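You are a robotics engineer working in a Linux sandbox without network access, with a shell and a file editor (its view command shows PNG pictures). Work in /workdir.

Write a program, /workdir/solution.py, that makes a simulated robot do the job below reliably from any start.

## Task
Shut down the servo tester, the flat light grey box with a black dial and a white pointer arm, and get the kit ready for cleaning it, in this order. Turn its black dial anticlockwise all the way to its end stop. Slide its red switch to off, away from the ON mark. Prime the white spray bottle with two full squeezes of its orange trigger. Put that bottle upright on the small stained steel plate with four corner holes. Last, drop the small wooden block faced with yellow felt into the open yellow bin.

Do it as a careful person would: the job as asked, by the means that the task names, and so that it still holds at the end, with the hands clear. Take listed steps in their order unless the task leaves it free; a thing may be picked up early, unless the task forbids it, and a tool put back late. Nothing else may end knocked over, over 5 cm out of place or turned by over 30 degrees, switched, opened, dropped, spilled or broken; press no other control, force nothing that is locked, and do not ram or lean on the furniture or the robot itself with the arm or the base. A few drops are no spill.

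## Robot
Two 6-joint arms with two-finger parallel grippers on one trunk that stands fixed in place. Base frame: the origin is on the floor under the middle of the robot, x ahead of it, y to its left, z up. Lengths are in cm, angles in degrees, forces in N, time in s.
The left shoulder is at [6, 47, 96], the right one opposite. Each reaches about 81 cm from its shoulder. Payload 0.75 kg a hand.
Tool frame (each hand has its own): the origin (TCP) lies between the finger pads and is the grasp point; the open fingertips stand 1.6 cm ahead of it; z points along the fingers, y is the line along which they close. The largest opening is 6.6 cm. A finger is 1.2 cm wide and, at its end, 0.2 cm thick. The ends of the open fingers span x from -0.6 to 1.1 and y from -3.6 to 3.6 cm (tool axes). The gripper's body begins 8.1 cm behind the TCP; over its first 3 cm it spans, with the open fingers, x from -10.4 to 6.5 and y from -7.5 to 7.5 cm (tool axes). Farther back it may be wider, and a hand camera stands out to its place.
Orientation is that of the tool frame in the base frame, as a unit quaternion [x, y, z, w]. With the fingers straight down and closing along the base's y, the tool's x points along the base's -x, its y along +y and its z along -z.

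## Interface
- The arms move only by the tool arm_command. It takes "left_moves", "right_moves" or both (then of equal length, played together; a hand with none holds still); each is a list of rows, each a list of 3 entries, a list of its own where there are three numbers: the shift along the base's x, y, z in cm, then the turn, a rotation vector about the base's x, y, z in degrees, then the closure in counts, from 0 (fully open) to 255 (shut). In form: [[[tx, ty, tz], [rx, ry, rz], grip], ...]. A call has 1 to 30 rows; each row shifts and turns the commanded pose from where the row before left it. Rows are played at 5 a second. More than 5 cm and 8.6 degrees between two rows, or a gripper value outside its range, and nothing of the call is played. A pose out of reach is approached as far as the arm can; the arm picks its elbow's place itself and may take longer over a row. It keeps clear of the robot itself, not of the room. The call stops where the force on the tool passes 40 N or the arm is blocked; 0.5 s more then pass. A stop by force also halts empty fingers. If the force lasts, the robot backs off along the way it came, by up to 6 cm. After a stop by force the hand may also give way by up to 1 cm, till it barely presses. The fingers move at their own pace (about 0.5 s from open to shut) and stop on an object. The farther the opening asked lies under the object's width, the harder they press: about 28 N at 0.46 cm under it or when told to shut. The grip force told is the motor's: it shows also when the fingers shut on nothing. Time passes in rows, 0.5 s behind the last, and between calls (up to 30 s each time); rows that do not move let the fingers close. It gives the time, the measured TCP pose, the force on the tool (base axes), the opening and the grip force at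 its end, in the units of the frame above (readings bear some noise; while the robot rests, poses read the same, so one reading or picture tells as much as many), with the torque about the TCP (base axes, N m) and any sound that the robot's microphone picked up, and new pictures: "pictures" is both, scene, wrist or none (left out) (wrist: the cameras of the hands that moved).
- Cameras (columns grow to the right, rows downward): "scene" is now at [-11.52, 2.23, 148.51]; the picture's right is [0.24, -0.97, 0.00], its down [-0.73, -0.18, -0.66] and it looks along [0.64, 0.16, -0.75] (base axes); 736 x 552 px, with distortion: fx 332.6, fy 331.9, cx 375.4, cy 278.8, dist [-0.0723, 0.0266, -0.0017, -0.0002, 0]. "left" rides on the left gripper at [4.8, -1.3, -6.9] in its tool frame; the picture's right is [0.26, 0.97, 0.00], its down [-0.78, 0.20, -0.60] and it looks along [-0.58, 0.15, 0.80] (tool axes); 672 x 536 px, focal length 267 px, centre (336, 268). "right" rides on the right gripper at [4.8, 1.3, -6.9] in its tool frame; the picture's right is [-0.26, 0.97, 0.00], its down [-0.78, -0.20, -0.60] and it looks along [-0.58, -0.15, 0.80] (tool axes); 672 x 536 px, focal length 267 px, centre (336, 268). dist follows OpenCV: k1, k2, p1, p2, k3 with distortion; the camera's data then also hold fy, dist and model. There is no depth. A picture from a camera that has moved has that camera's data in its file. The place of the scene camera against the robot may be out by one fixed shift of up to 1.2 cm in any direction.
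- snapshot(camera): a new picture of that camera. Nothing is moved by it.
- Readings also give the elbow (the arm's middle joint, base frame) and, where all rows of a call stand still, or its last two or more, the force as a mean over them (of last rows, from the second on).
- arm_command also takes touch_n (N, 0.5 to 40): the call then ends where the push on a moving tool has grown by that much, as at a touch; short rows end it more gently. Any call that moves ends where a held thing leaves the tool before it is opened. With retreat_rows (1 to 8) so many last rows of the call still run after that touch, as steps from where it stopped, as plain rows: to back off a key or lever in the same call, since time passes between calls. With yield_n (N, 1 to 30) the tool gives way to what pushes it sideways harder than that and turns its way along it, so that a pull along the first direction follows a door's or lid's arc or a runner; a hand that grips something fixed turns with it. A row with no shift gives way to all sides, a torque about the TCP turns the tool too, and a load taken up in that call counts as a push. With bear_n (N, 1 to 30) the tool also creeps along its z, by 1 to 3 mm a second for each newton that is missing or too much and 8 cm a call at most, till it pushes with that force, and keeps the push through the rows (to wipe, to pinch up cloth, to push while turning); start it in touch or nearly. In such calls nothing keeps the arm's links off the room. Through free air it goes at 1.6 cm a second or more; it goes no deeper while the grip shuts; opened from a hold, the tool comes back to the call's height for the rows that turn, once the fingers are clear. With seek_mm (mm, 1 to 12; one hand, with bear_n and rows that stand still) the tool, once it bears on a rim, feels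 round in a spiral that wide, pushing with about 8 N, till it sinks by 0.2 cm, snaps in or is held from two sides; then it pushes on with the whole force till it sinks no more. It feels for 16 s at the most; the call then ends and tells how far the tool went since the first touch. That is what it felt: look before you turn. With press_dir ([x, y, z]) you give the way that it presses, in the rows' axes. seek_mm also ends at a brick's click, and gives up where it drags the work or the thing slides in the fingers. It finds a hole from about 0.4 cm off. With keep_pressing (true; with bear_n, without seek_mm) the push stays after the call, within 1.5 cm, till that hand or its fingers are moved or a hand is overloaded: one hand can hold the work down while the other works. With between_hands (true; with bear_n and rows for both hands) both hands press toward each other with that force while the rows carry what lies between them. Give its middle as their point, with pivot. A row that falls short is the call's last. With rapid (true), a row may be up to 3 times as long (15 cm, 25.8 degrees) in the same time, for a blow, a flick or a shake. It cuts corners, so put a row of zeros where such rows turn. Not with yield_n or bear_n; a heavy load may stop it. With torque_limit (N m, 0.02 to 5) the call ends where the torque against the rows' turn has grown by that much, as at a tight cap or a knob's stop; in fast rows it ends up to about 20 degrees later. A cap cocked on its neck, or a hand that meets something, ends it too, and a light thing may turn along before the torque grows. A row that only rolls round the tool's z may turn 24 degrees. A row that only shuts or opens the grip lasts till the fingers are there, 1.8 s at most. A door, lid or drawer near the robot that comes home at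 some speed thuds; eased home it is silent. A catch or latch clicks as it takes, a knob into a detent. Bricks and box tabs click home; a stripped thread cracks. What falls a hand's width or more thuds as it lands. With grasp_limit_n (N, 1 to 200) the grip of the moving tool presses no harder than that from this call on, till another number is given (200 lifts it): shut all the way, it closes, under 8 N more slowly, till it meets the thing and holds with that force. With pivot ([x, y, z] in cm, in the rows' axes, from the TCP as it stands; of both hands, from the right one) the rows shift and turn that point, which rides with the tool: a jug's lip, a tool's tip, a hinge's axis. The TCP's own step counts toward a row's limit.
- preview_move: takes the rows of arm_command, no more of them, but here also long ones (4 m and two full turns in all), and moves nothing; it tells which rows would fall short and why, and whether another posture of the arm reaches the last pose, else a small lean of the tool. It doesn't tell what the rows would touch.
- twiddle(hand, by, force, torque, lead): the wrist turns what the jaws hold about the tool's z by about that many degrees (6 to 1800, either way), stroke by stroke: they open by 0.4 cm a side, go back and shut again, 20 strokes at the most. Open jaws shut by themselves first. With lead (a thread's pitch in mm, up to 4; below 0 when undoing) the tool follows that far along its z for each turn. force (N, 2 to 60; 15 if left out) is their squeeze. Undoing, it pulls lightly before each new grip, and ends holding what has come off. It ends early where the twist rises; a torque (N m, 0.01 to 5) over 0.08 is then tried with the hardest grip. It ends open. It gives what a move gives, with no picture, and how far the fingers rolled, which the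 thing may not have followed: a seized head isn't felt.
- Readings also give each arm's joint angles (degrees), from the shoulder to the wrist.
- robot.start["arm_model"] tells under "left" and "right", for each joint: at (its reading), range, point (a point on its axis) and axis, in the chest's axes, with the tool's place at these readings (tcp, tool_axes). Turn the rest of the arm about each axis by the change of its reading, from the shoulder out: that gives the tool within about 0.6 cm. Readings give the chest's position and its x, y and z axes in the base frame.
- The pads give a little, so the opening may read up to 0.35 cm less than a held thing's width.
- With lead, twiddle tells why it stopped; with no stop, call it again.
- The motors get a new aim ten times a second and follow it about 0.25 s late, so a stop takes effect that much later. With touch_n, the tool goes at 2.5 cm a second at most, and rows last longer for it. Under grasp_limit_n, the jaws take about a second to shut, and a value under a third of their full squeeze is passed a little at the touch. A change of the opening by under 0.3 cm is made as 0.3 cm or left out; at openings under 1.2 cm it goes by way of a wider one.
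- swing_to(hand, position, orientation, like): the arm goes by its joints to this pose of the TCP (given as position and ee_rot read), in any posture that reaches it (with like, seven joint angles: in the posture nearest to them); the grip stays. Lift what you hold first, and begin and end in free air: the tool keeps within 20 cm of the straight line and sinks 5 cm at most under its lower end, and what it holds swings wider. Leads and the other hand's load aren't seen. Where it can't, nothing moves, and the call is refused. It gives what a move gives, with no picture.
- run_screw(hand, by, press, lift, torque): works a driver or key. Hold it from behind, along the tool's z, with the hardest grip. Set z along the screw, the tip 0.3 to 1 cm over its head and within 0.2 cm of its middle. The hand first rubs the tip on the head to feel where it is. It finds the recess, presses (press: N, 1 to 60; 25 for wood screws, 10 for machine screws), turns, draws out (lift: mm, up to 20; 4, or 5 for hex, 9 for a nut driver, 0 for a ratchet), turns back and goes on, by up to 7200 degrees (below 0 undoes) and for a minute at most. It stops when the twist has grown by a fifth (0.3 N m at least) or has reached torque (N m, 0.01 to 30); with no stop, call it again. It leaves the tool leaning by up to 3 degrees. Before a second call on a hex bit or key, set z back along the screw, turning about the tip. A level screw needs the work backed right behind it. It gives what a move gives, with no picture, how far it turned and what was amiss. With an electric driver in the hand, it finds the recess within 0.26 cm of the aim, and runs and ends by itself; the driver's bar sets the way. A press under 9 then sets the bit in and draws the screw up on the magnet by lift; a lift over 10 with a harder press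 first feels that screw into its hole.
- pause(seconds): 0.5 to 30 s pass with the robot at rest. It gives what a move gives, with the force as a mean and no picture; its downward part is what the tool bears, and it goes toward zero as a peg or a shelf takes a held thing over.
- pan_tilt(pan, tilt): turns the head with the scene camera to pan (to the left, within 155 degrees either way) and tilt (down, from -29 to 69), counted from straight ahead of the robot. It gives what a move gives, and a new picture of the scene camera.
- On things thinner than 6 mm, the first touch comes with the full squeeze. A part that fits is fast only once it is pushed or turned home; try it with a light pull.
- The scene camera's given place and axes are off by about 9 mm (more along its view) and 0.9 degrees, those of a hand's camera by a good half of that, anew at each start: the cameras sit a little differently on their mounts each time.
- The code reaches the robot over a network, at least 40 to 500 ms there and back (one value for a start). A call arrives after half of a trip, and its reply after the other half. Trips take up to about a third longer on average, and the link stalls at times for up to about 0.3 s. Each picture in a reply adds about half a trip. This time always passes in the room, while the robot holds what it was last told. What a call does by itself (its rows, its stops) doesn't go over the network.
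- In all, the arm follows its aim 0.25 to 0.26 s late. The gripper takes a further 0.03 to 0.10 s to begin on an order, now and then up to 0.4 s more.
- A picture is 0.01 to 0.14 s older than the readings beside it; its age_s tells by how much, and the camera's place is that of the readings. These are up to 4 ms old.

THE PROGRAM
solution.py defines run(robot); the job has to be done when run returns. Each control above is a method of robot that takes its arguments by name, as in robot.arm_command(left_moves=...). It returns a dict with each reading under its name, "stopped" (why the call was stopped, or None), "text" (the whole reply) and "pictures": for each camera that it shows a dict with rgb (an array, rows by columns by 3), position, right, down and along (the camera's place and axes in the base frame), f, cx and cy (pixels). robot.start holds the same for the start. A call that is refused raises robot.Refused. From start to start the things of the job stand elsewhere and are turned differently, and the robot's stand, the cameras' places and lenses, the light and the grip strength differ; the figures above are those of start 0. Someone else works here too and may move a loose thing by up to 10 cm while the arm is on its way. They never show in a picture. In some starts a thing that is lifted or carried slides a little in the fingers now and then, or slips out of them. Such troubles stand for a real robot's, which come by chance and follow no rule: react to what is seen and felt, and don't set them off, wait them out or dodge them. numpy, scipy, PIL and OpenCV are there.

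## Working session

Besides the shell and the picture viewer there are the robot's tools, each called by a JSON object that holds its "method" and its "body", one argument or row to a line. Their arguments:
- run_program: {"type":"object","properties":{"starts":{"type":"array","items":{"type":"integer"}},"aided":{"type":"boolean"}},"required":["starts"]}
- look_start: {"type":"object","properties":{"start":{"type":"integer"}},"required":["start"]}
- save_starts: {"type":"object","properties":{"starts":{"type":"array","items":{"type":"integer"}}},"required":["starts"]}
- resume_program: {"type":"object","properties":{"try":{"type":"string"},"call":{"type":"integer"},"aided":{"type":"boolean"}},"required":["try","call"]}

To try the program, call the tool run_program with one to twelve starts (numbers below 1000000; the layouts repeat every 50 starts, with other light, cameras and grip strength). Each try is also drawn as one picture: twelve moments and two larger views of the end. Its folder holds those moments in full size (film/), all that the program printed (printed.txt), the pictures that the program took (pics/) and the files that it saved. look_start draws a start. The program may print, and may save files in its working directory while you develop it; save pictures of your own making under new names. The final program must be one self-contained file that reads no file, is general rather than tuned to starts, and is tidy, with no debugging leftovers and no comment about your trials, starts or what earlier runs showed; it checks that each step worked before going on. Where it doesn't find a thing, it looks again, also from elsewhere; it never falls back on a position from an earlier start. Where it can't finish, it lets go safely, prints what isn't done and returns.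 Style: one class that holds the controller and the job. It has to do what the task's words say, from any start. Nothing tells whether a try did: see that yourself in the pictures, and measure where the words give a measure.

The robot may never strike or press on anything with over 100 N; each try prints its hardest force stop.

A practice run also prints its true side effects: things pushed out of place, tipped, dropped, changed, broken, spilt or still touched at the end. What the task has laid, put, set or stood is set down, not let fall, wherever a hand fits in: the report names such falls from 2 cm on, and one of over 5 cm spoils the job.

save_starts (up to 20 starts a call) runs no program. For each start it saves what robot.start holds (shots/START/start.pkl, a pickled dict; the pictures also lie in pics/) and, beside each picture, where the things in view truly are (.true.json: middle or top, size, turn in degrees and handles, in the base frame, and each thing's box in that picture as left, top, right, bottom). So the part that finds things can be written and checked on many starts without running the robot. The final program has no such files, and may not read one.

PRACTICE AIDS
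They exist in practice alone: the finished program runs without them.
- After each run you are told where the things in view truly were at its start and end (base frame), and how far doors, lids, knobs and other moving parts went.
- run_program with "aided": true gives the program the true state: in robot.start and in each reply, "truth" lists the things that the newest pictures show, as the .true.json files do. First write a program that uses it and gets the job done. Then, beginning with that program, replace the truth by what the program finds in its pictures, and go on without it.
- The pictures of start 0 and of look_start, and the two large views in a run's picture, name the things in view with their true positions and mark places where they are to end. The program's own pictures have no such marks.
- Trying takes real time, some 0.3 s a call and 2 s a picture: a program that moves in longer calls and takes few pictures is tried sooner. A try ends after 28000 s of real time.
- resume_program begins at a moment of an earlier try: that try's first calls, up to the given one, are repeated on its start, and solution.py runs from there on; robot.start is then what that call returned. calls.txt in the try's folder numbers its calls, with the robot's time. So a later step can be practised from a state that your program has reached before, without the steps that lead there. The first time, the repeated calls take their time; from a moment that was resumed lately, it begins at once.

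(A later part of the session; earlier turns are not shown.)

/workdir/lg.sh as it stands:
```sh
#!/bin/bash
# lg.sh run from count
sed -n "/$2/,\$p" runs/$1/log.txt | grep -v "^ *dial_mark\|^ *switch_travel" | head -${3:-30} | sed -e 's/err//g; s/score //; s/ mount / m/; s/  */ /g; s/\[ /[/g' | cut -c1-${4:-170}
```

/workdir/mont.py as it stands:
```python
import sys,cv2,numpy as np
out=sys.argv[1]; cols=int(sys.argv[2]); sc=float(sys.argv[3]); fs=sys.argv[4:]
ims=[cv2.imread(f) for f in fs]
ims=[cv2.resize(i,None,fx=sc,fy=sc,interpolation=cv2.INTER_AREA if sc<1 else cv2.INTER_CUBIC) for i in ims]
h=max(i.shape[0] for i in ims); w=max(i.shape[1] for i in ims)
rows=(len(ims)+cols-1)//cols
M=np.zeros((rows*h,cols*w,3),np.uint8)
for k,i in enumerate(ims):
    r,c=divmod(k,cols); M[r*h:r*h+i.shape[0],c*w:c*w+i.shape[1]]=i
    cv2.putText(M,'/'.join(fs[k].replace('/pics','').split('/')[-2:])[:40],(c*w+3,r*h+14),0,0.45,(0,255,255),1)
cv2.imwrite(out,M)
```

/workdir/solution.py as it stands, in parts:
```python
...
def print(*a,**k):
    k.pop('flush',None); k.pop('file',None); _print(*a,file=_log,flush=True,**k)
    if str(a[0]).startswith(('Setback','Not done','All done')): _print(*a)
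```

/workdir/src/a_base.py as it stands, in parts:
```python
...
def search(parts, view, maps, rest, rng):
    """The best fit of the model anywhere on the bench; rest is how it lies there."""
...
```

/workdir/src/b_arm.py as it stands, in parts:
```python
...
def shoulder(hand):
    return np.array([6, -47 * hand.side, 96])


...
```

View /workdir/runs/019_start9/film.png

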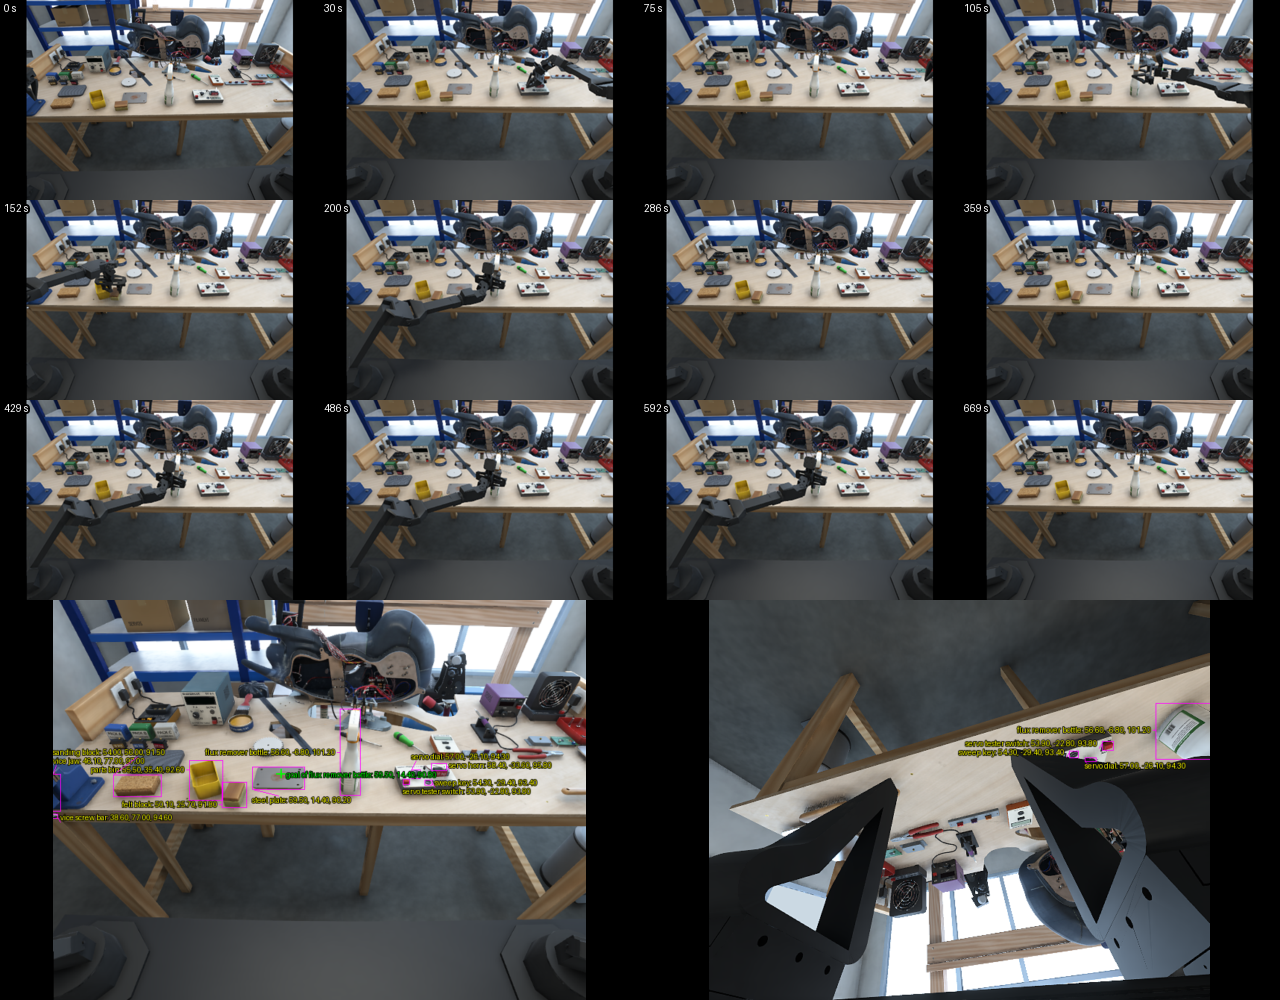

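```bash
cd /workdir && for s in 5 24 9 16 22; do echo -n "$s: "; grep STOPPED runs/019_start$s/log.txt | python -c "
import sys,re,numpy as np
for l in sys.stdin:
    p,f,j=eval(l[l.index('[(['):])[0]; print('r%s e%.0f f%.0f;'%(re.search('row (\d+)',l).group(1),j[3],np.linalg.norm(f)),end=' ')
print()"; done; sed -n 128,140p runs/019_start9/calls.txt | cut -c1-260; echo; ./lg.sh 019_start24 "== put the" 200 200 | sed 's/the force on the tool passed.*measured one//' | grep -v "look\|survey" | tail -n +28 | head -32 | cut -c1-130
```

```text
5: r3 e69 f23; r3 e65 f7; r3 e69 f4; r2 e66 f7; r2 e72 f3; r2 e69 f8; r3 e77 f3; r3 e74 f1; r3 e70 f3; r3 e67 f3; r3 e71 f23; r3 e68 f5; r3 e69 f24; r4 e67 f16; r2 e70 f7; r3 e67 f5; r2 e68 f16; r3 e66 f24; r2 e70 f5; r3 e67 f3; r3 e76 f2; r3 e72 f7; r2 e70 f15; r3 e67 f3; r2 e69 f6; r2 e66 f6; r3 e68 f3; r3 e65 f4; 
24: r3 e54 f28; r3 e51 f3; r3 e52 f29; r2 e48 f5; r2 e53 f7; r9 e47 f10; r2 e51 f6; r4 e49 f16; r4 e52 f1; r2 e48 f3; 
9: r2 e51 f9; r4 e50 f24; r2 e53 f8; r4 e52 f26; r2 e56 f2; r2 e52 f2; r2 e50 f4; r4 e50 f27; r2 e51 f4; r4 e50 f19; r2 e50 f6; r4 e50 f27; r3 e52 f27; r3 e49 f23; r1 e52 f3; r4 e51 f23; r2 e50 f8; r4 e51 f26; 
16: r2 e63 f2; r20 e47 f1; r5 e51 f23; r4 e50 f15; r2 e49 f5; r4 e48 f26; r3 e58 f6; r3 e54 f2; 
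22: r2 e55 f4; r2 e52 f0; r3 e51 f24; r3 e48 f18; 
128 184.3 s arm_command
129 185.7 s pause
130 187.3 s arm_command
131 188.7 s arm_command
132 190.0 s arm_command
133 191.7 s arm_command
134 192.9 s arm_command
135 194.1 s arm_command
136 195.7 s arm_command
137 197.1 s arm_command
138 198.8 s arm_command
139 200.4 s arm_command
140 201.6 s arm_command

214.6 [151] slow move miss [-0.02 0.03 -0.59] gap 2.52
224.8 [157] == put the bottle on the plate
224.8 [158] plan bottle right flip 1 cost 2.36 heading 1 lean 88 [46. 27. 89. -112. 49. 124.] goal [54. 10.]
253.6 [177] closed in, miss [-0.06 0.02 0.14] [0.1 -0.1 -0. ]
256.0 [179] pinch gap 2.56
 [181] MOVED bottle [69.4 -12.8 101.9] > [69.6 -13. 102.8] yaw 99.0 > 98.0 1
 [182] STOPPED stopped in row 2 (right hand):  [([69.95, -12.82, 106.63
 [184] MOVED bottle [69.6 -12.9 103.3] > [69.7 -12.8 104.3] yaw 99.0 > 99.0 1
264.2 [185] lifted 2.6 gap 2.56
 [186] MOVED bottle [69.7 -12.8 104. ] > [69. -11.4 105.4] yaw 99.0 > 100.0 1
 [186] STOPPED stopped in row 9 (right hand):  [([69.56, -11.3, 109.27]
Setback (put the bottle on the plate): stopped in row 9 (right hand): 
266.8 [186] lifted 4.0 gap 2.56
 [187] MOVED bottle [69. -11.4 105.4] > [69.7 -13.2 103.2] yaw 100.0 > 98.0 1
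 [188] MOVED bottle [69.7 -13.2 103.2] > [69.2 -13. 101.3] yaw 98.0 > 99.0 2
270.3 [188] slow move miss [0.21 0.07 -0.66] gap 2.56
279.8 [194] == put the bottle on the plate
279.8 [195] plan bottle right flip 1 cost 1.66 heading 2 lean 88 [46. 27. 89. -112. 49. 124.] goal [56. -10.]
304.3 [209] closed in, miss [-0. 0.04 -0.01] [0.1 0. -0.2]
306.8 [211] pinch gap 2.56
 [214] STOPPED stopped in row 2 (right hand):  [([70.09, -12.88, 106.47
 [215] MOVED bottle [69.6 -12.9 102.4] > [69.7 -12.7 103.7] yaw 99.0 > 99.0 2
314.8 [217] lifted 2.3 gap 2.56
 [218] MOVED bottle [69.9 -13.2 103.7] > [69.5 -13.2 103. ] yaw 98.0 > 98.0 2
 [218] STOPPED stopped in row 4 (right hand):  [([70.15, -13.06, 107.02
Setback (put the bottle on the plate): stopped in row 4 (right hand): 
 [219] MOVED bottle [69.5 -13.2 103. ] > [69.7 -13.1 104.5] yaw 98.0 > 98.0 2
317.4 [219] lifted 3.1 gap 2.56
 [220] MOVED bottle [69.7 -13.1 104.5] > [69.5 -12.9 102.1] yaw 98.0 > 99.0 2
 [220] STOPPED stopped in row 4 (right hand):  [([70.04, -12.86, 106.18
 [221] MOVED bottle [69.5 -12.9 102.1] > [69.6 -12.9 103.4] yaw 99.0 > 98.0 3
 [223] STOPPED stopped in row 2 (right hand):  [([70.27, -12.9, 107.68]<string>:4: SyntaxWarning: invalid escape sequence '\d'
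<string>:4: SyntaxWarning: invalid escape sequence '\d'
<string>:4: SyntaxWarning: invalid escape sequence '\d'
<string>:4: SyntaxWarning: invalid escape sequence '\d'
<string>:4: SyntaxWarning: invalid escape sequence '\d'
```

```bash
cd /workdir && cat > dev/exp.py <<'E'


def run(robot):
    z = [0, 0, 0]
    st = robot.start
    h = 'left' if st['left_finger_gap'] < 4 else 'right'
    hand = Record(side=1 if h == 'right' else -1)
    home = np.array(st[h + '_position']) + (0, 0, 3)
    rad = (home - shoulder(hand)) * (1, 1, 0); rad /= norm(rad)
    S = Record(r=st)
    def rows(steps, **k):
        S.r = robot.arm_command(**{h + '_moves': [[list(map(float, s)), z, 255] for s in steps]}, **k); return S.r
    def tell(tag, p0):
        r = S.r
        print('%-22s' % tag, (r['stopped'] or 'ok')[:17], 'went %.1f dz %.1f' % (-(r[h + '_position'] - p0) @ rad, r[h + '_position'][2] - p0[2]), 'F rad %.0f z %.0f' % (r[h + '_force'] @ rad, r[h + '_force'][2]), 'e', r[h + '_joint angles'][3])
    def reset():
        for _ in range(4):
            d = home - S.r[h + '_position']
            if norm(d) < 0.5: break
            n = int(norm(d) / 0.6) + 1
            rows([d / n + 0.02 * rad] * n)
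        return np.array(S.r[h + '_position'])
    def test(tag, paces, **k):
        p0 = reset(); e = S.r[h + '_joint angles'][3]
        rows([-p * rad for p in paces], **k); tell(tag + ' e%.0f' % e, p0)
    test('0.7', [0.7] * 8)
    test('0.3', [0.3] * 15)
    test('0.1', [0.1] * 30)
    test('ramp', np.linspace(0.05, 0.6, 20))
    test('yield', [0.7] * 8, yield_n=30)
    test('touch', [0.5] * 8, touch_n=40)
    test('rapid', [0.7] * 8, rapid=True)
    p0 = reset()
    S.r = robot.swing_to(hand=h, position=(p0 - 6 * rad).tolist(), orientation=S.r[h + '_ee_rot'], like=S.r[h + '_joint angles']); tell('swing', p0)
    p0 = reset()
    rows([(-0.3 * rad + (0, 0, -0.35))] * 8); tell('down in', p0)
    p0 = reset()
    rows([(-0.3 * rad + (0, 0, 0.5))] * 10); tell('up in', p0)
    test('1.5', [1.5] * 5)
E
cat src/a_base.py src/b_arm.py dev/exp.py > solution.py; grep -n "lifted" runs/019_start5/log.txt | head -8
```

```text
39:100.8 [87]   lifted 1.0 gap 2.52
44:107.3 [93]   lifted 2.1 gap 2.48
59:141.5 [122]   lifted 2.2 gap 2.52
72:176.1 [153]   lifted 2.2 gap 2.69
124:286.4 [255]   lifted 2.2 gap 2.69
136:326.3 [288]   lifted 1.0 gap 2.52
141:332.9 [294]   lifted 2.4 gap 2.52
157:380.0 [332]   lifted 2.3 gap 2.69
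```

{"method": "resume_program", "body": {
  "try": "019_start9",
  "call": 135
}}

```text
start 9: the program ran to its end; ended at 258 s after 41 calls; force stops 9, the hardest at 40 N; side effects: spray is still touched; picture: runs/020_start9/film.png
truly, at the start (base frame, cm): servo dial middle [57.4, -26.1, 94.3], turned to 80.0 degrees (shut 0.0, open 120.0); servo tester switch middle [55.6, -22.6, 93.8], slid to 1.0 (shut 0.0, open 1.0); flux remover bottle middle [56.2, -6.4, 101.2], turned 173.0 degrees; steel plate middle [59.5, 14.4, 90.2], turned -90.0 degrees; felt block middle [50.7, 20.6, 91.8], turned 96.0 degrees; parts bin middle [55.5, 35.4, 92.6], turned 24.0 degrees; sanding block middle [54.0, 56.0, 91.5], turned -85.0 degrees; vice screw bar middle [38.6, 77.0, 94.6], turned to 0.0 degrees (shut 0.0, open 200.0); vice jaw middle [46.1, 77.0, 97.0], slid to 0.0 (shut 0.0, open 8.0); wire brush middle [51.5, -82.0, 92.0], turned -88.0 degrees
truly, at the end (base frame, cm): servo dial middle [57.0, -26.1, 94.3], turned to 0.0 degrees (shut 0.0, open 120.0); servo tester switch middle [53.9, -22.8, 93.8], slid to 0.0 (shut 0.0, open 1.0); flux remover bottle middle [50.6, 0.4, 101.4], turned 170.0 degrees; steel plate middle [59.5, 14.4, 90.2], turned -90.0 degrees; felt block middle [50.1, 25.7, 91.8], turned 176.0 degrees; parts bin middle [55.5, 35.4, 92.6], turned 24.0 degrees; sweep key middle [54.3, -29.4, 93.4], slid to -0.0 (shut 0.0, open 0.2); servo tester middle [57.9, -30.0, 92.7], turned -86.0 degrees; drive gear middle [75.5, 20.0, 90.7], turned -90.0 degrees; servo horn middle [58.4, -33.6, 95.8], turned to -60.0 degrees (shut -70.0, open 70.0); screwdriver middle [80.6, -12.3, 90.6], turned -119.0 degrees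; screwdriver middle [77.3, -29.8, 91.0], turned -145.0 degrees
truly, parts that move: servo dial turns from 0 (shut) to 120 (open) degrees: 80 at the start, -0 to 80.5 on the way, 0 at the end; servo tester switch slides from 0 (shut) to 10 (open) mm: 10 at the start, -0 to 10 on the way, 0 at the end; vice screw bar turns from 0 (shut) to 200 (open) degrees: 0 at the start, 0 to 0 on the way, 0 at the end; vice jaw slides from 0 (shut) to 80 (open) mm: 0 at the start, 0 to 0 on the way, 0 at the end; servo horn turns from -70 (shut) to 70 (open) degrees: 20 at the start, -60 to 20.3 on the way, -60 at the end; sweep key slides from 0 (shut) to 2 (open) mm: -0 at the start, -0 to -0 on the way, -0 at the end; test key slides from 0 (shut) to 2 (open) mm: -0 at the start, -0 to -0 on the way, -0 at the end; output key slides from 0 (shut) to 2 (open) mm: -0 at the start, -0 to -0 on the way, -0 at the end
0.7 e41                stopped in row 3  went 0.2 dz -2.5 F rad -24 z -6 e 44.7
0.3 e39                stopped in row 6  went 0.3 dz -4.8 F rad -23 z -5 e 46.3
0.1 e32                stopped in row 9  went 0.1 dz -4.0 F rad -13 z -3 e 38.0
ramp e29               stopped in row 9  went 0.0 dz -4.6 F rad -28 z -8 e 35.5
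yield e13              stopped in row 3  went -0.2 dz -5.0 F rad -30 z -5 e 27.6
touch e13              stopped in row 3  went -0.2 dz -4.0 F rad -31 z -6 e 25.9
rapid e18              ok went 5.5 dz -0.3 F rad 33 z -4 e 59.1
swing                  stopped (left han went -0.5 dz -6.2 F rad -29 z -8 e 23.9
down in                ok went 2.3 dz -1.1 F rad 29 z 10 e 47.5
up in                  stopped in row 6  went 0.5 dz -2.2 F rad -5 z -0 e 23.3
1.5 e13                ok went 7.1 dz -0.9 F rad 26 z 0 e 66.0
```

```bash
cd /workdir && cat > dev/exp.py <<'E'


def run(robot):
    z = [0, 0, 0]
    st = robot.start
    h = 'left' if st['left_finger_gap'] < 4 else 'right'
    hand = Record(side=1 if h == 'right' else -1)
    home = np.array(st[h + '_position']) + (0, 0, 4)
    rad = (home - shoulder(hand)) * (1, 1, 0); rad /= norm(rad)
    home -= 1.0 * rad
    up = np.array([0, 0, 1.0])
    S = Record(r=st)
    def rows(steps, **k):
        S.r = robot.arm_command(**{h + '_moves': [[list(map(float, s)), z, 255] for s in steps]}, **k); return S.r
    def reset():
        for _ in range(2):
            S.r = robot.swing_to(hand=h, position=home.tolist(), orientation=st[h + '_ee_rot'], like=st[h + '_joint angles'])
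            if not S.r['stopped']: break
        return np.array(S.r[h + '_position'])
    def test(tag, steps, **k):
        p0 = reset(); e = S.r[h + '_joint angles'][3]; f = S.r[h + '_force'] @ rad
        r = rows([-p * rad if np.ndim(p) == 0 else p for p in steps], **k)
        print('%-10s e%.0f F%.0f |' % (tag, e, f), (r['stopped'] or 'ok')[:17], 'went %.1f dz %.1f' % (-(r[h + '_position'] - p0) @ rad, r[h + '_position'][2] - p0[2]), 'F rad %.0f z %.0f' % (r[h + '_force'] @ rad, r[h + '_force'][2]), 'e', r[h + '_joint angles'][3])
    test('0.7', [0.7] * 8)
    test('rapid .7', [0.7] * 8, rapid=True)
    test('rapid .3', [0.3] * 15, rapid=True)
    test('0.3', [0.3] * 15)
    test('0.1', [0.1] * 30)
    test('2.5', [2.5] * 3)
    test('rapid 1.5', [1.5] * 4, rapid=True)
    test('elbow1', [-0.1 * rad - 0.7 * up] * 2 + [-0.5 * rad + 0.3 * up] * 10)
    test('should1', [-0.15 * rad + 0.8 * up] * 3 + [-0.5 * rad] * 10)
    test('down', [-0.5 * rad - 0.4 * up] * 8)
    test('0.7', [0.7] * 8)
E
cat src/a_base.py src/b_arm.py dev/exp.py > solution.py
```

```text
(no output)
```

{"method": "resume_program", "body": {
  "try": "019_start9",
  "call": 135
}}

```text
start 9: the program ran to its end; ended at 229 s after 22 calls; force stops 10, the hardest at 40 N; side effects: spray is still touched; picture: runs/021_start9/film.png
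truly, at the start (base frame, cm): servo dial middle [57.4, -26.1, 94.3], turned to 80.0 degrees (shut 0.0, open 120.0); servo tester switch middle [55.6, -22.6, 93.8], slid to 1.0 (shut 0.0, open 1.0); flux remover bottle middle [56.2, -6.4, 101.2], turned 173.0 degrees; steel plate middle [59.5, 14.4, 90.2], turned -90.0 degrees; felt block middle [50.7, 20.6, 91.8], turned 96.0 degrees; parts bin middle [55.5, 35.4, 92.6], turned 24.0 degrees; sanding block middle [54.0, 56.0, 91.5], turned -85.0 degrees; vice screw bar middle [38.6, 77.0, 94.6], turned to 0.0 degrees (shut 0.0, open 200.0); vice jaw middle [46.1, 77.0, 97.0], slid to 0.0 (shut 0.0, open 8.0); wire brush middle [51.5, -82.0, 92.0], turned -88.0 degrees
truly, at the end (base frame, cm): servo dial middle [57.0, -26.1, 94.3], turned to 0.0 degrees (shut 0.0, open 120.0); servo tester switch middle [53.9, -22.8, 93.8], slid to 0.0 (shut 0.0, open 1.0); flux remover bottle middle [55.8, -5.8, 101.3], turned 172.0 degrees; steel plate middle [59.5, 14.4, 90.2], turned -90.0 degrees; felt block middle [50.1, 25.7, 91.8], turned 176.0 degrees; parts bin middle [55.5, 35.4, 92.6], turned 24.0 degrees; sweep key middle [54.3, -29.4, 93.4], slid to -0.0 (shut 0.0, open 0.2); servo tester middle [57.9, -30.0, 92.7], turned -86.0 degrees; servo horn middle [58.4, -33.6, 95.8], turned to -60.0 degrees (shut -70.0, open 70.0); screwdriver middle [80.6, -12.3, 90.6], turned -119.0 degrees; drive gear middle [75.5, 20.0, 90.7], turned -90.0 degrees; screwdriver middle [77.3, -29.8, 91.0], turned -145.0 degrees; right board plug middle [93.7, -13.8, 100.1], turned -90.0 degrees; left board plug middle [94.5, -10.5, 100.4], turned -90.0 degrees; test key middle [72.9, -41.0, 93.0], slid to -0.0 (shut 0.0, open 0.2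); controller tray middle [94.4, -14.2, 94.9], turned -90.0 degrees
truly, parts that move: servo dial turns from 0 (shut) to 120 (open) degrees: 80 at the start, 0 to 80 on the way, 0 at the end; servo tester switch slides from 0 (shut) to 10 (open) mm: 10 at the start, 0 to 10 on the way, 0 at the end; vice screw bar turns from 0 (shut) to 200 (open) degrees: 0 at the start, 0 to 0 on the way, 0 at the end; vice jaw slides from 0 (shut) to 80 (open) mm: 0 at the start, 0 to 0 on the way, 0 at the end; sweep key slides from 0 (shut) to 2 (open) mm: -0 at the start, -0 to -0 on the way, -0 at the end; servo horn turns from -70 (shut) to 70 (open) degrees: -60 at the start, -60 to -60 on the way, -60 at the end; test key slides from 0 (shut) to 2 (open) mm: -0 at the start, -0 to -0 on the way, -0 at the end
0.7        e48 F8 | stopped in row 3  went 0.6 dz -1.0 F rad -28 z -4 e 51.4
rapid .7   e48 F-15 | stopped in row 4  went 0.7 dz -2.1 F rad -28 z -2 e 52.9
rapid .3   e48 F-22 | stopped in row 6  went 0.7 dz -3.2 F rad -25 z -3 e 54.3
0.3        e48 F-25 | stopped in row 7  went 0.7 dz -3.6 F rad -26 z -2 e 54.9
0.1        e48 F-25 | stopped in row 16 went 0.6 dz -3.7 F rad -6 z 0 e 54.4
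2.5        e48 F-28 | stopped in row 3  went 1.6 dz -4.1 F rad -21 z -4 e 59.2
rapid 1.5  e48 F-28 | stopped in row 3  went 1.1 dz -4.3 F rad -26 z -3 e 56.8
elbow1     e48 F-28 | stopped in row 7  went 0.9 dz -4.2 F rad -27 z -3 e 56.7
should1    e48 F-28 | stopped in row 7  went 0.4 dz -3.0 F rad -22 z -6 e 50.9
down       e48 F-23 | ok went 3.6 dz -3.5 F rad 26 z -4 e 69.0
0.7        e48 F-28 | stopped in row 4  went 1.0 dz -4.2 F rad -27 z -2 e 56.6
```

{"method": "resume_program", "body": {
  "try": "019_start5",
  "call": 122
}}

```text
start 5: the program ran to its end; ended at 192 s after 22 calls; force stops 2, the hardest at 40 N; side effects: spray tipped; spray on the floor; spray was dropped, not set down; picture: runs/022_start5/film.png
truly, at the start (base frame, cm): servo dial middle [62.4, -26.1, 94.3], turned to 80.0 degrees (shut 0.0, open 120.0); servo tester switch middle [60.6, -22.6, 93.8], slid to 1.0 (shut 0.0, open 1.0); flux remover bottle trigger middle [62.6, -17.5, 108.0], turned to -0.0 degrees (shut 0.0, open 20.0); flux remover bottle middle [62.2, -14.4, 101.2], turned 97.0 degrees; steel plate middle [67.0, 12.0, 90.2], turned -90.0 degrees; felt block middle [56.6, 1.4, 91.8], turned 55.0 degrees; parts bin middle [64.1, 32.5, 92.6], turned -56.0 degrees; sanding block middle [59.0, 56.0, 91.5], turned -85.0 degrees; vice screw bar middle [43.6, 77.0, 94.6], turned to 0.0 degrees (shut 0.0, open 200.0); vice jaw middle [51.1, 77.0, 97.0], slid to 0.0 (shut 0.0, open 8.0); wire brush middle [56.5, -82.0, 92.0], turned -88.0 degrees
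truly, at the end (base frame, cm): servo tester switch middle [60.3, -22.6, 93.8], slid to 1.0 (shut 0.0, open 1.0); flux remover bottle middle [53.1, -26.2, 2.2], turned 140.0 degrees; steel plate middle [67.0, 12.0, 90.2], turned -90.0 degrees; felt block middle [55.6, 2.4, 91.8], turned 37.0 degrees; parts bin middle [64.1, 32.5, 92.6], turned -56.0 degrees; servo tester middle [62.8, -29.9, 92.7], turned -89.0 degrees; vice screw bar middle [43.6, 77.0, 94.6], turned to 0.0 degrees (shut 0.0, open 200.0); vice jaw middle [51.1, 77.0, 97.0], slid to 0.0 (shut 0.0, open 8.0); sanding block middle [59.0, 56.0, 91.5], turned -85.0 degrees; screwdriver middle [85.6, -12.3, 90.6], turned -119.0 degrees; fuse tester middle [81.0, -41.0, 91.6], turned -90.0 degrees
truly, parts that move: servo dial turns from 0 (shut) to 120 (open) degrees: 80 at the start, -0 to 80.1 on the way, 0 at the end; servo tester switch slides from 0 (shut) to 10 (open) mm: 10 at the start, 10 to 10 on the way, 10 at the end; flux remover bottle trigger turns from 0 (shut) to 20 (open) degrees: -0 at the start, -0 to -0 on the way, -0 at the end; vice screw bar turns from 0 (shut) to 200 (open) degrees: 0 at the start, 0 to 0 on the way, 0 at the end; vice jaw slides from 0 (shut) to 80 (open) mm: 0 at the start, 0 to 0 on the way, 0 at the end; servo horn turns from -70 (shut) to 70 (open) degrees: 20 at the start, -60 to 20 on the way, -60 at the end; sweep key slides from 0 (shut) to 2 (open) mm: -0 at the start, -0 to -0 on the way, -0 at the end
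0.7        e64 F-1 | ok went 5.5 dz 1.0 F rad 21 z 2 e 80.6
rapid .7   e64 F-22 | ok went 4.6 dz -1.7 F rad 21 z 2 e 80.9
rapid .3   e64 F-22 | ok went 3.3 dz -1.7 F rad 22 z 2 e 77.2
0.3        e64 F-23 | ok went 3.3 dz -1.8 F rad 22 z 2 e 77.3
0.1        e64 F-22 | ok went 2.0 dz -1.9 F rad 23 z 1 e 73.3
2.5        e64 F-21 | ok went 6.6 dz -1.4 F rad 19 z 1 e 86.1
rapid 1.5  e64 F-21 | ok went 5.0 dz -1.4 F rad 21 z 2 e 81.8
elbow1     e64 F-22 | ok went 4.2 dz 0.1 F rad 22 z 3 e 77.2
should1    e64 F-23 | ok went 4.2 dz 0.8 F rad 23 z 3 e 76.1
down       e64 F-21 | ok went 3.1 dz -5.0 F rad 23 z 1 e 80.7
0.7        e64 F-22 | ok went 4.6 dz -1.5 F rad 21 z 2 e 80.7
```

```bash
cd /workdir && ./lg.sh 019_start5 "== slide" 52 220 | sed 's/the force on the tool passed.*measured one//' | grep -v "look\|survey"; sed -n '116,126p' runs/019_start5/calls.txt; head -4 runs/022_start5/calls.txt
```

```text
 68.8 [55] == slide the switch to off
 68.8 [56] plan bottle right flip -1 cost 0.72 heading -9 lean 88 [57. 27. 90. 80. -68. -62.] goal [57. -6.]
Setback (slide the switch to off): it found no way there; nothing moved
 74.8 [61] == slide the switch to off
 74.8 [62] plan bottle right flip -1 cost 0.71 heading -9 lean 88 [57. 27. 90. 80. -68. -62.] goal [63. -6.]
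 95.0 [82] closed in, miss [-0.07 -0.01 0.05] [0.2 0.1 0.1]
 97.1 [84] pinch gap 2.52
100.8 [87] lifted 1.0 gap 2.52
 [88] STOPPED stopped in row 3 (right hand):  [([62.36, -13.66, 105.73], [-14.7, -16.5, -5.
 [89] MOVED bottle [62.5 -14.4 101.6] > [62.7 -14.2 103.2] yaw 98.0 > 98.0 4
 [90] STOPPED stopped in row 3 (right hand):  [([62.56, -13.36, 107.18], [-5.4, -4.7, -2.0]
Setback (slide the switch to off): stopped in row 3 (right hand): 
107.3 [93] lifted 2.1 gap 2.48
 [94] MOVED bottle [62.6 -14.1 103.3] > [62.3 -14.1 102.5] yaw 98.0 > 97.0 2
 [95] MOVED bottle [62.3 -14.1 102.5] > [62.2 -14.6 101.2] yaw 97.0 > 97.0 0
110.2 [95] slow move miss [0.06 0.2 -0.61] gap 2.48
119.7 [101] == slide the switch to off
119.7 [102] plan bottle right flip 1 cost 0.70 heading -10 lean 88 [58. 27. 90. -98. 69. 118.] goal [64. -6.]
132.7 [115] closed in, miss [0.05 0.05 0.07] [0.1 0.3 0.1]
134.8 [117] pinch gap 2.52
 [119] STOPPED stopped in row 3 (right hand):  [([62.13, -13.41, 106.65], [-1.9, -3.4, -1.2
 [122] STOPPED stopped in row 2 (right hand):  [([62.31, -13.19, 107.46], [4.6, 4.7, -0.2],
Setback (slide the switch to off): stopped in row 2 (right hand): 
141.5 [122] lifted 2.2 gap 2.52
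 [123] MOVED bottle [62.4 -14.2 103.4] > [62.2 -14.5 102.6] yaw 98.0 > 98.0 2
 [124] MOVED bottle [62.2 -14.5 102.6] > [62.2 -14.5 101.3] yaw 98.0 > 97.0 1
144.5 [124] slow move miss [-0.05 -0.18 -0.6 ] gap 2.48
153.5 [130] == slide the switch to off
153.5 [131] plan bottle right flip 1 cost 0.62 heading 5 lean 75 [51. 11. 100. -90. 44. 104.] goal [63. -8.]
170.9 [149] closed in, miss [0.05 0.06 0.22] [-0.1 -0.2 0.3]
173.5 [151] pinch gap 2.69
 [153] MOVED bottle [62.1 -14.5 101.9] > [62.2 -14.6 103.5] yaw 98.0 > 98.0 1
176.1 [153] lifted 2.2 gap 2.69
 [154] MOVED bottle [62.2 -14.6 103.5] > [63.2 -9.2 104.4] yaw 98.0 > 110.0 2
178.3 [155] load 0.60 seen 0.46 [-0.05 -0.03 -0.19 -0.46 -0.48 0.62]
 [156] MOVED bottle [63.2 -9.2 104.4] > [63.2 -8.9 102.8] yaw 110.0 > 111.0 0
 [157] MOVED bottle [63.2 -8.9 102.8] > [63.5 -9. 102. ] yaw 111.0 > 110.0 0
 [160] MOVED bottle [63.4 -8.8 102. ] > [63.3 -8.9 101.2] yaw 110.0 > 110.0 0
183.6 [160] slow move miss [0.09 -0.02 -0.69] gap 2.69
116 134.8 s pause
117 136.1 s arm_command
118 137.7 s arm_command
119 139.1 s arm_command
120 140.2 s arm_command
121 141.5 s arm_command
122 142.9 s arm_command
123 144.5 s arm_command
124 146.4 s arm_command
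125 148.3 s arm_command
126 149.8 s swing_to
1 2.0 s swing_to
2 3.2 s swing_to
3 4.4 s pan_tilt
4 4.5 s snapshot
```

View /workdir/runs/022_start5/film.png

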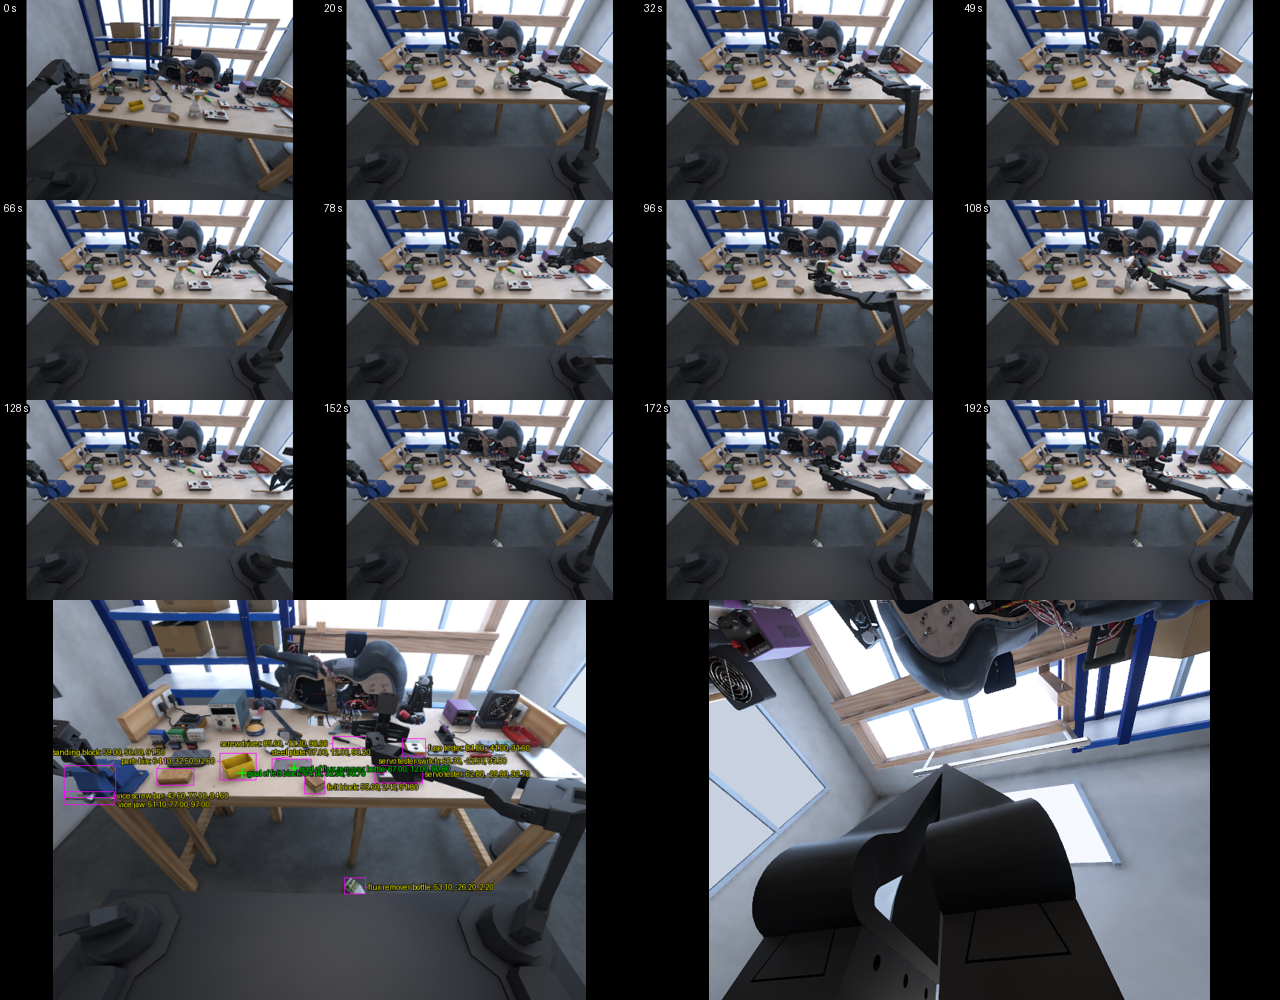

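```bash
cd /workdir && sed -n '143,150p' runs/019_start22/calls.txt | tr '\n' ';'; echo; ./lg.sh 019_start24 "\[223\] STOP" 40 230 | sed 's/the force on the tool passed.*measured one//' | cut -c1-170 | head -36; ls runs/019_start22/film runs/019_start24/film | tr '\n' ' '; ./lg.sh 019_start16 "== put" 70 200 | grep -i "poke\|MOVED  *block\|MOVED t block\|plan \|ROOM" | head -20
```

```text
143 166.7 s arm_command;144 168.2 s arm_command;145 169.8 s arm_command;146 170.9 s arm_command;147 173.1 s arm_command;148 175.4 s swing_to;149 176.7 s swing_to;150 178.4 s swing_to;
 [223] STOPPED stopped in row 2 (right hand):  [([70.27, -12.9, 107.68], [1.0, 2.0, -1.3], [37.6, 47.
Setback (put the bottle on the plate): stopped in row 2 (right hand): 
 [224] MOVED bottle [69.6 -13. 103.7] > [69.8 -12.8 101.3] yaw 98.0 > 98.0 4
325.4 [224] slow move miss [-0.26 -0.19 -0.62] gap 2.56
 [225] MOVED bottle [69.8 -12.8 101.3] > [69. -12.9 101.2] yaw 98.0 > 100.0 0
 [226] MOVED bottle [69. -12.9 101.2] > [58.5 -13.4 100.2] yaw 100.0 > 109.0 40
 [227] MOVED bottle [58.5 -13.4 100.2] > [55. -40.2 105.8] yaw 109.0 > 66.0 7
 [227] MOVED tester [62.7 -35.3 92.7] > [61.6 -43. 92.7] yaw -89.0 > -59.0 0
 [228] MOVED bottle [55. -40.2 105.8] > [56.2 -57.1 92.2] yaw 66.0 > 23.0 95
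335.6 [230] == put the bottle on the plate
371.3 [253] survey 8.4s bottle 0.00 (12.5 43.8 0.0 y68 t3) block 0.62 (-0.3 -0.0 0.0 y-2 t0) bin 0.90 (0.5 1.3 0.0 y-1 t0) tester 0.27 (-1.2 -1.2 0.0 y-1 t0) plate 0.39 (
Setback (put the bottle on the plate): the bottle is not to be seen
371.3 [253] == put the bottle on the plate
407.2 [277] survey 6.9s bottle 0.12 (19.6 -4.5 0.0 y76 t0) block 0.63 (-0.3 0.0 0.0 y-1 t0) bin 0.97 (0.6 1.3 0.0 y-1 t0) tester 0.37 (-1.3 -1.2 0.0 y-1 t0) plate 0.37 (0
407.2 [277] ROOM False 6s
Setback (put the bottle on the plate): no hand gets at it
407.2 [277] == put the bottle on the plate
450.5 [301] survey 8.5s bottle 0.11 (20.2 -5.4 0.0 y81 t0) block 0.65 (-0.3 -0.0 0.0 y-2 t0) bin 0.95 (0.6 1.3 0.0 y-1 t0) tester 0.32 (-1.3 -1.1 0.0 y-1 t0) plate 0.40 (
450.5 [301] ROOM False 6s
Setback (put the bottle on the plate): no hand gets at it
450.5 [301] == put the bottle on the plate
492.9 [325] survey 7.9s bottle 0.00 (20.2 -5.4 0.0 y81 t0) block 0.61 (-0.3 0.0 0.0 y-1 t0) bin 0.95 (0.5 1.3 0.0 y-1 t0) tester 0.40 (-1.3 -1.1 0.0 y-1 t0) plate 0.38 (0
Setback (put the bottle on the plate): the bottle is not to be seen
492.9 [325] == put the bottle on the plate
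529.7 [349] survey 7.2s bottle 0.12 (20.5 -5.3 0.0 y86 t0) block 0.62 (-0.3 0.0 0.0 y-1 t0) bin 0.97 (0.5 1.3 0.0 y-1 t0) tester 0.35 (-1.2 -1.2 0.0 y-1 t0) plate 0.40 (0
529.7 [349] ROOM False 6s
Setback (put the bottle on the plate): no hand gets at it
529.7 [349] == put the bottle on the plate
572.2 [373] survey 7.6s bottle 0.11 (20.6 -5.3 0.0 y88 t0) block 0.64 (-0.3 0.0 0.0 y-1 t0) bin 0.97 (0.6 1.3 0.0 y-1 t0) tester 0.41 (-1.3 -1.2 0.0 y-1 t0) plate 0.39 (0
572.2 [373] ROOM False 6s
Setback (put the bottle on the plate): no hand gets at it
572.2 [373] == put the bottle on the plate
614.7 [397] survey 8.0s bottle 0.13 (20.2 -5.5 0.0 y83 t0) block 0.63 (-0.3 0.0 0.0 y-1 t0) bin 0.96 (0.5 1.3 0.0 y-1 t0) tester 0.36 (-1.3 -1.2 0.0 y-1 t0) plate 0.44 (0
614.7 [397] ROOM False 8s
Setback (put the bottle on the plate): no hand gets at it
Not done: put the bottle on the plate; drop the block into the bin; see that the bottle still stands on the plate
runs/019_start22/film: 00_0s.png 01_56s.png 02_150s.png 03_225s.png 04_286s.png 05_321s.png 06_384s.png 07_417s.png 08_449s.png 09_452s.png 10_485s.png 11_513s.png  runs/019_start24/film: 00_0s.png 01_54s.png 02_95s.png 03_175s.png 04_327s.png 05_377s.png 06_420s.png 07_463s.png 08_526s.png 09_572s.png 10_581s.png 11_615s.png 149.2 [101] plan bottle right flip 1 cost 0.41 heading -9 lean 75 [63. 18. 90. -80. 69. 103.] goal [52. -6.]
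187.2 [128] ROOM True 2s
195.7 [134] POKE
195.7 [134] plan block left flip 1 cost 1.08 heading -45 lean 35 [51. 7. 93. -5. 45. 9.] goal [50. 1.]
 [146] MOVED block [48.4 0.9 91.8] > [49.6 -0.2 91.8] yaw -135.0 > -130.0 0
217.0 [146] ROOM True 5s
222.5 [150] POKE
222.5 [150] plan block left flip 1 cost 1.26 heading -56 lean 35 [43. 12. 87. 10. 47. -17.] goal [53. 0.]
 [165] MOVED block [49.6 -0.2 91.8] > [50.5 -0.8 91.8] yaw -130.0 > -126.0 0
245.3 [165] ROOM True 3s
250.7 [169] plan bottle left flip -1 cost 0.54 heading -30 lean 88 [61. 20. 102. 51. -41. -41.] goal [64. 9.]
267.8 [178] plan bottle left flip 1 cost 0.92 heading -30 lean 88 [57. 23. 97. -132. 37. 140.] goal [68. 9.]
324.1 [214] POKE
```

```bash
cd /workdir && rm -f m.png && python - <<'E'
import cv2,numpy as np,glob
a=cv2.imread('runs/019_start24/film/04_327s.png'); print(a.shape)
print(sorted(glob.glob('runs/019_start24/pics/2[0-3]*png')), sorted(glob.glob('runs/019_start22/pics/1[1-5]*png')))
E
grep "MOVED.*block" runs/019_start16/log.txt | cut -c1-130; ./lg.sh 019_start16 "POKE" 9 170; python mont.py m.png 2 1.0 runs/019_start24/film/04_327s.png runs/019_start22/film/02_150s.png
```

```text
(400, 640, 3)
['runs/019_start24/pics/227_scene.png', 'runs/019_start24/pics/234_right.png', 'runs/019_start24/pics/238_right.png'] ['runs/019_start22/pics/133_scene.png', 'runs/019_start22/pics/140_right.png', 'runs/019_start22/pics/143_right.png', 'runs/019_start22/pics/145_right.png']
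      [146] MOVED  block [48.4  0.9 91.8] > [49.6 -0.2 91.8] yaw -135.0 > -130.0 0
      [165] MOVED  block [49.6 -0.2 91.8] > [50.5 -0.8 91.8] yaw -130.0 > -126.0 0
      [226] MOVED  block [50.4 -0.6 91.8] > [51.6 -1.6 91.8] yaw -128.0 > -136.0 0
      [245] MOVED  block [51.6 -1.6 91.8] > [52.3 -2.7 91.8] yaw -136.0 > -133.0 0
      [266] MOVED  block [52.3 -2.8 91.8] > [53.1 -4.5 91.9] yaw -133.0 > -112.0 1
195.7 [134] POKE
195.7 [134] plan block left flip 1 cost 1.08 heading -45 lean 35 [51. 7. 93. -5. 45. 9.] goal [50. 1.]
205.7 [138] look block 0.32 seen 1.00 (-0.1 1.4 -0.1 y4 t0) d [-0.79 -0.17 -0.11 3.35] skew [0.1 -3.7 0.7] m0.90
208.6 [141] look block 0.42 seen 1.00 (1.0 1.5 -0.2 y3 t0) d [-0.88 0.81 -0.08 -1.25] skew [-1.9 -5.4 1.1] m0.90
214.4 [145] closed in, miss [-0.04 0.03 0. ] [0.2 -0.1 0.1]
 [146] MOVED block [48.4 0.9 91.8] > [49.6 -0.2 91.8] yaw -135.0 > -130.0 0
217.0 [146] ROOM True 5s
217.0 [146] -> False
222.5 [149] == put the bottle on the plate
```

View /workdir/m.png

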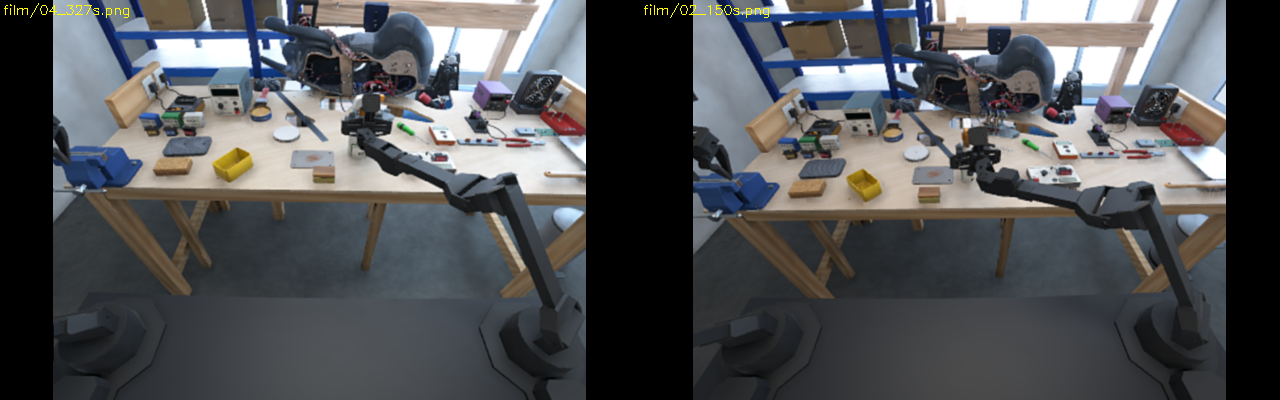

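```bash
cd /workdir && cat > dev/exp.py <<'E'


def run(robot):
    z = [0, 0, 0]
    st = robot.start
    h = 'right'
    def tell(tag, r):
        b = [t for t in r.get('truth', []) if t['name'] == 'flux remover bottle']
        print(tag, r[h + '_position'], r[h + '_finger_gap'], r[h + '_joint angles'], b and (b[0]['centre'], b[0]['yaw'], b[0].get('tilt')))
    tell('start', st)
    robot.snapshot(camera=h)
    r = robot.arm_command(right_moves=[[z, z, 70]], pictures='wrist'); tell('open', r)
    back = -Rotation.from_quat(r[h + '_ee_rot']).as_matrix()[:, 2]
    for k in range(3):
        r = robot.arm_command(right_moves=[[(back * 1.0 + (0, 0, 1.2 * (k == 0))).tolist(), z, 70]] * 2, pictures='wrist'); tell('back', r)
E
cat src/a_base.py src/b_arm.py dev/exp.py > solution.py
```

```text
(no output)
```

{"method": "resume_program", "body": {
  "try": "019_start22",
  "call": 145,
  "aided": true
}}

```text
start 22: the program ran to its end; ended at 175 s after 5 calls; force stops 4, the hardest at 40 N; side effects: spray trigger is still touched; picture: runs/023_start22/film.png
truly, at the start (base frame, cm): servo dial middle [57.4, -26.1, 94.3], turned to 80.0 degrees (shut 0.0, open 120.0); servo tester switch middle [55.6, -22.6, 93.8], slid to 1.0 (shut 0.0, open 1.0); flux remover bottle trigger middle [56.7, -0.9, 108.0], turned to -0.0 degrees (shut 0.0, open 20.0); flux remover bottle middle [59.8, -0.8, 101.2], turned 1.0 degrees; steel plate middle [62.0, 12.0, 90.2], turned -90.0 degrees; felt block middle [49.4, 12.1, 91.8], turned 91.0 degrees; parts bin middle [54.1, 35.2, 92.6], turned 46.0 degrees; wire brush middle [51.5, -82.0, 92.0], turned -88.0 degrees
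truly, at the end (base frame, cm): servo dial middle [57.1, -27.3, 94.3], turned to 0.0 degrees (shut 0.0, open 120.0); servo tester switch middle [54.1, -24.0, 93.8], slid to -0.0 (shut 0.0, open 1.0); flux remover bottle trigger middle [54.6, -0.7, 107.8], turned to -0.0 degrees (shut 0.0, open 20.0); flux remover bottle middle [58.4, 0.0, 101.4], turned 9.0 degrees; steel plate middle [62.0, 12.0, 90.2], turned -90.0 degrees; felt block middle [49.4, 12.1, 91.8], turned 91.0 degrees; parts bin middle [54.1, 35.2, 92.6], turned 46.0 degrees; sweep key middle [54.5, -30.6, 93.4], slid to -0.0 (shut 0.0, open 0.2); screwdriver middle [80.6, -12.3, 90.6], turned -119.0 degrees; servo tester middle [58.0, -31.1, 92.7], turned -86.0 degrees; servo horn middle [58.5, -34.8, 95.8], turned to -60.0 degrees (shut -70.0, open 70.0); drive gear middle [75.5, 20.0, 90.7], turned -90.0 degrees; vice screw bar middle [38.6, 77.0, 94.6], turned to 0.0 degrees (shut 0.0, open 200.0); vice jaw middle [46.1, 77.0, 97.0], slid to 0.0 (shut 0.0, open 8.0); sanding block middle [54.0, 56.0, 91.5], turned -85.0 degrees; screwdriver middle [77.3, -29.8, 91.0], turned -145.0 degrees
truly, parts that move: servo dial turns from 0 (shut) to 120 (open) degrees: 80 at the start, -0 to 80 on the way, 0 at the end; servo tester switch slides from 0 (shut) to 10 (open) mm: 10 at the start, -0 to 10 on the way, -0 at the end; flux remover bottle trigger turns from 0 (shut) to 20 (open) degrees: -0 at the start, -0 to -0 on the way, -0 at the end; servo horn turns from -70 (shut) to 70 (open) degrees: 20 at the start, -60 to 20 on the way, -60 at the end; sweep key slides from 0 (shut) to 2 (open) mm: -0 at the start, -0 to -0 on the way, -0 at the end; vice screw bar turns from 0 (shut) to 200 (open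) degrees: 0 at the start, 0 to 0 on the way, 0 at the end; vice jaw slides from 0 (shut) to 80 (open) mm: 0 at the start, 0 to 0 on the way, 0 at the end; test key slides from 0 (shut) to 2 (open) mm: -0 at the start, -0 to -0 on the way, -0 at the end
start [60.34, 1.44, 105.61] 2.86 [50.7, 47.3, 0.0, 54.2, 75.9, -36.1, -75.9] ([59.6, -0.3, 101.3], 1.0, 3)
open [60.45, 1.24, 105.54] 4.75 [50.6, 47.3, 0.0, 54.3, 75.6, -36.2, -75.9] ([59.9, 0.2, 101.2], 1.0, 0)
back [59.02, 0.8, 106.0] 4.75 [51.5, 43.8, 0.0, 59.1, 76.6, -37.3, -77.1] ([59.9, 0.2, 101.2], 1.0, 0)
back [57.01, 0.13, 106.47] 4.75 [52.7, 39.4, 0.0, 66.3, 73.9, -39.0, -73.1] ([59.7, 0.2, 101.2], 5.0, 0)
back [55.1, -0.42, 106.35] 4.75 [54.1, 36.1, 0.0, 72.3, 71.8, -41.2, -70.0] ([58.4, 0.0, 101.4], 9.0, 6)
```

```bash
cd /workdir && rm -f m.png && ls runs/023_start22/pics | grep png | tr '\n' ' ' && python mont.py m.png 3 0.7 $(ls runs/023_start22/pics/*_right.png | tail -5) runs/019_start22/pics/145_right.png
```

```text
173_right.png 174_right.png 175_right.png 176_right.png 177_right.png 
```

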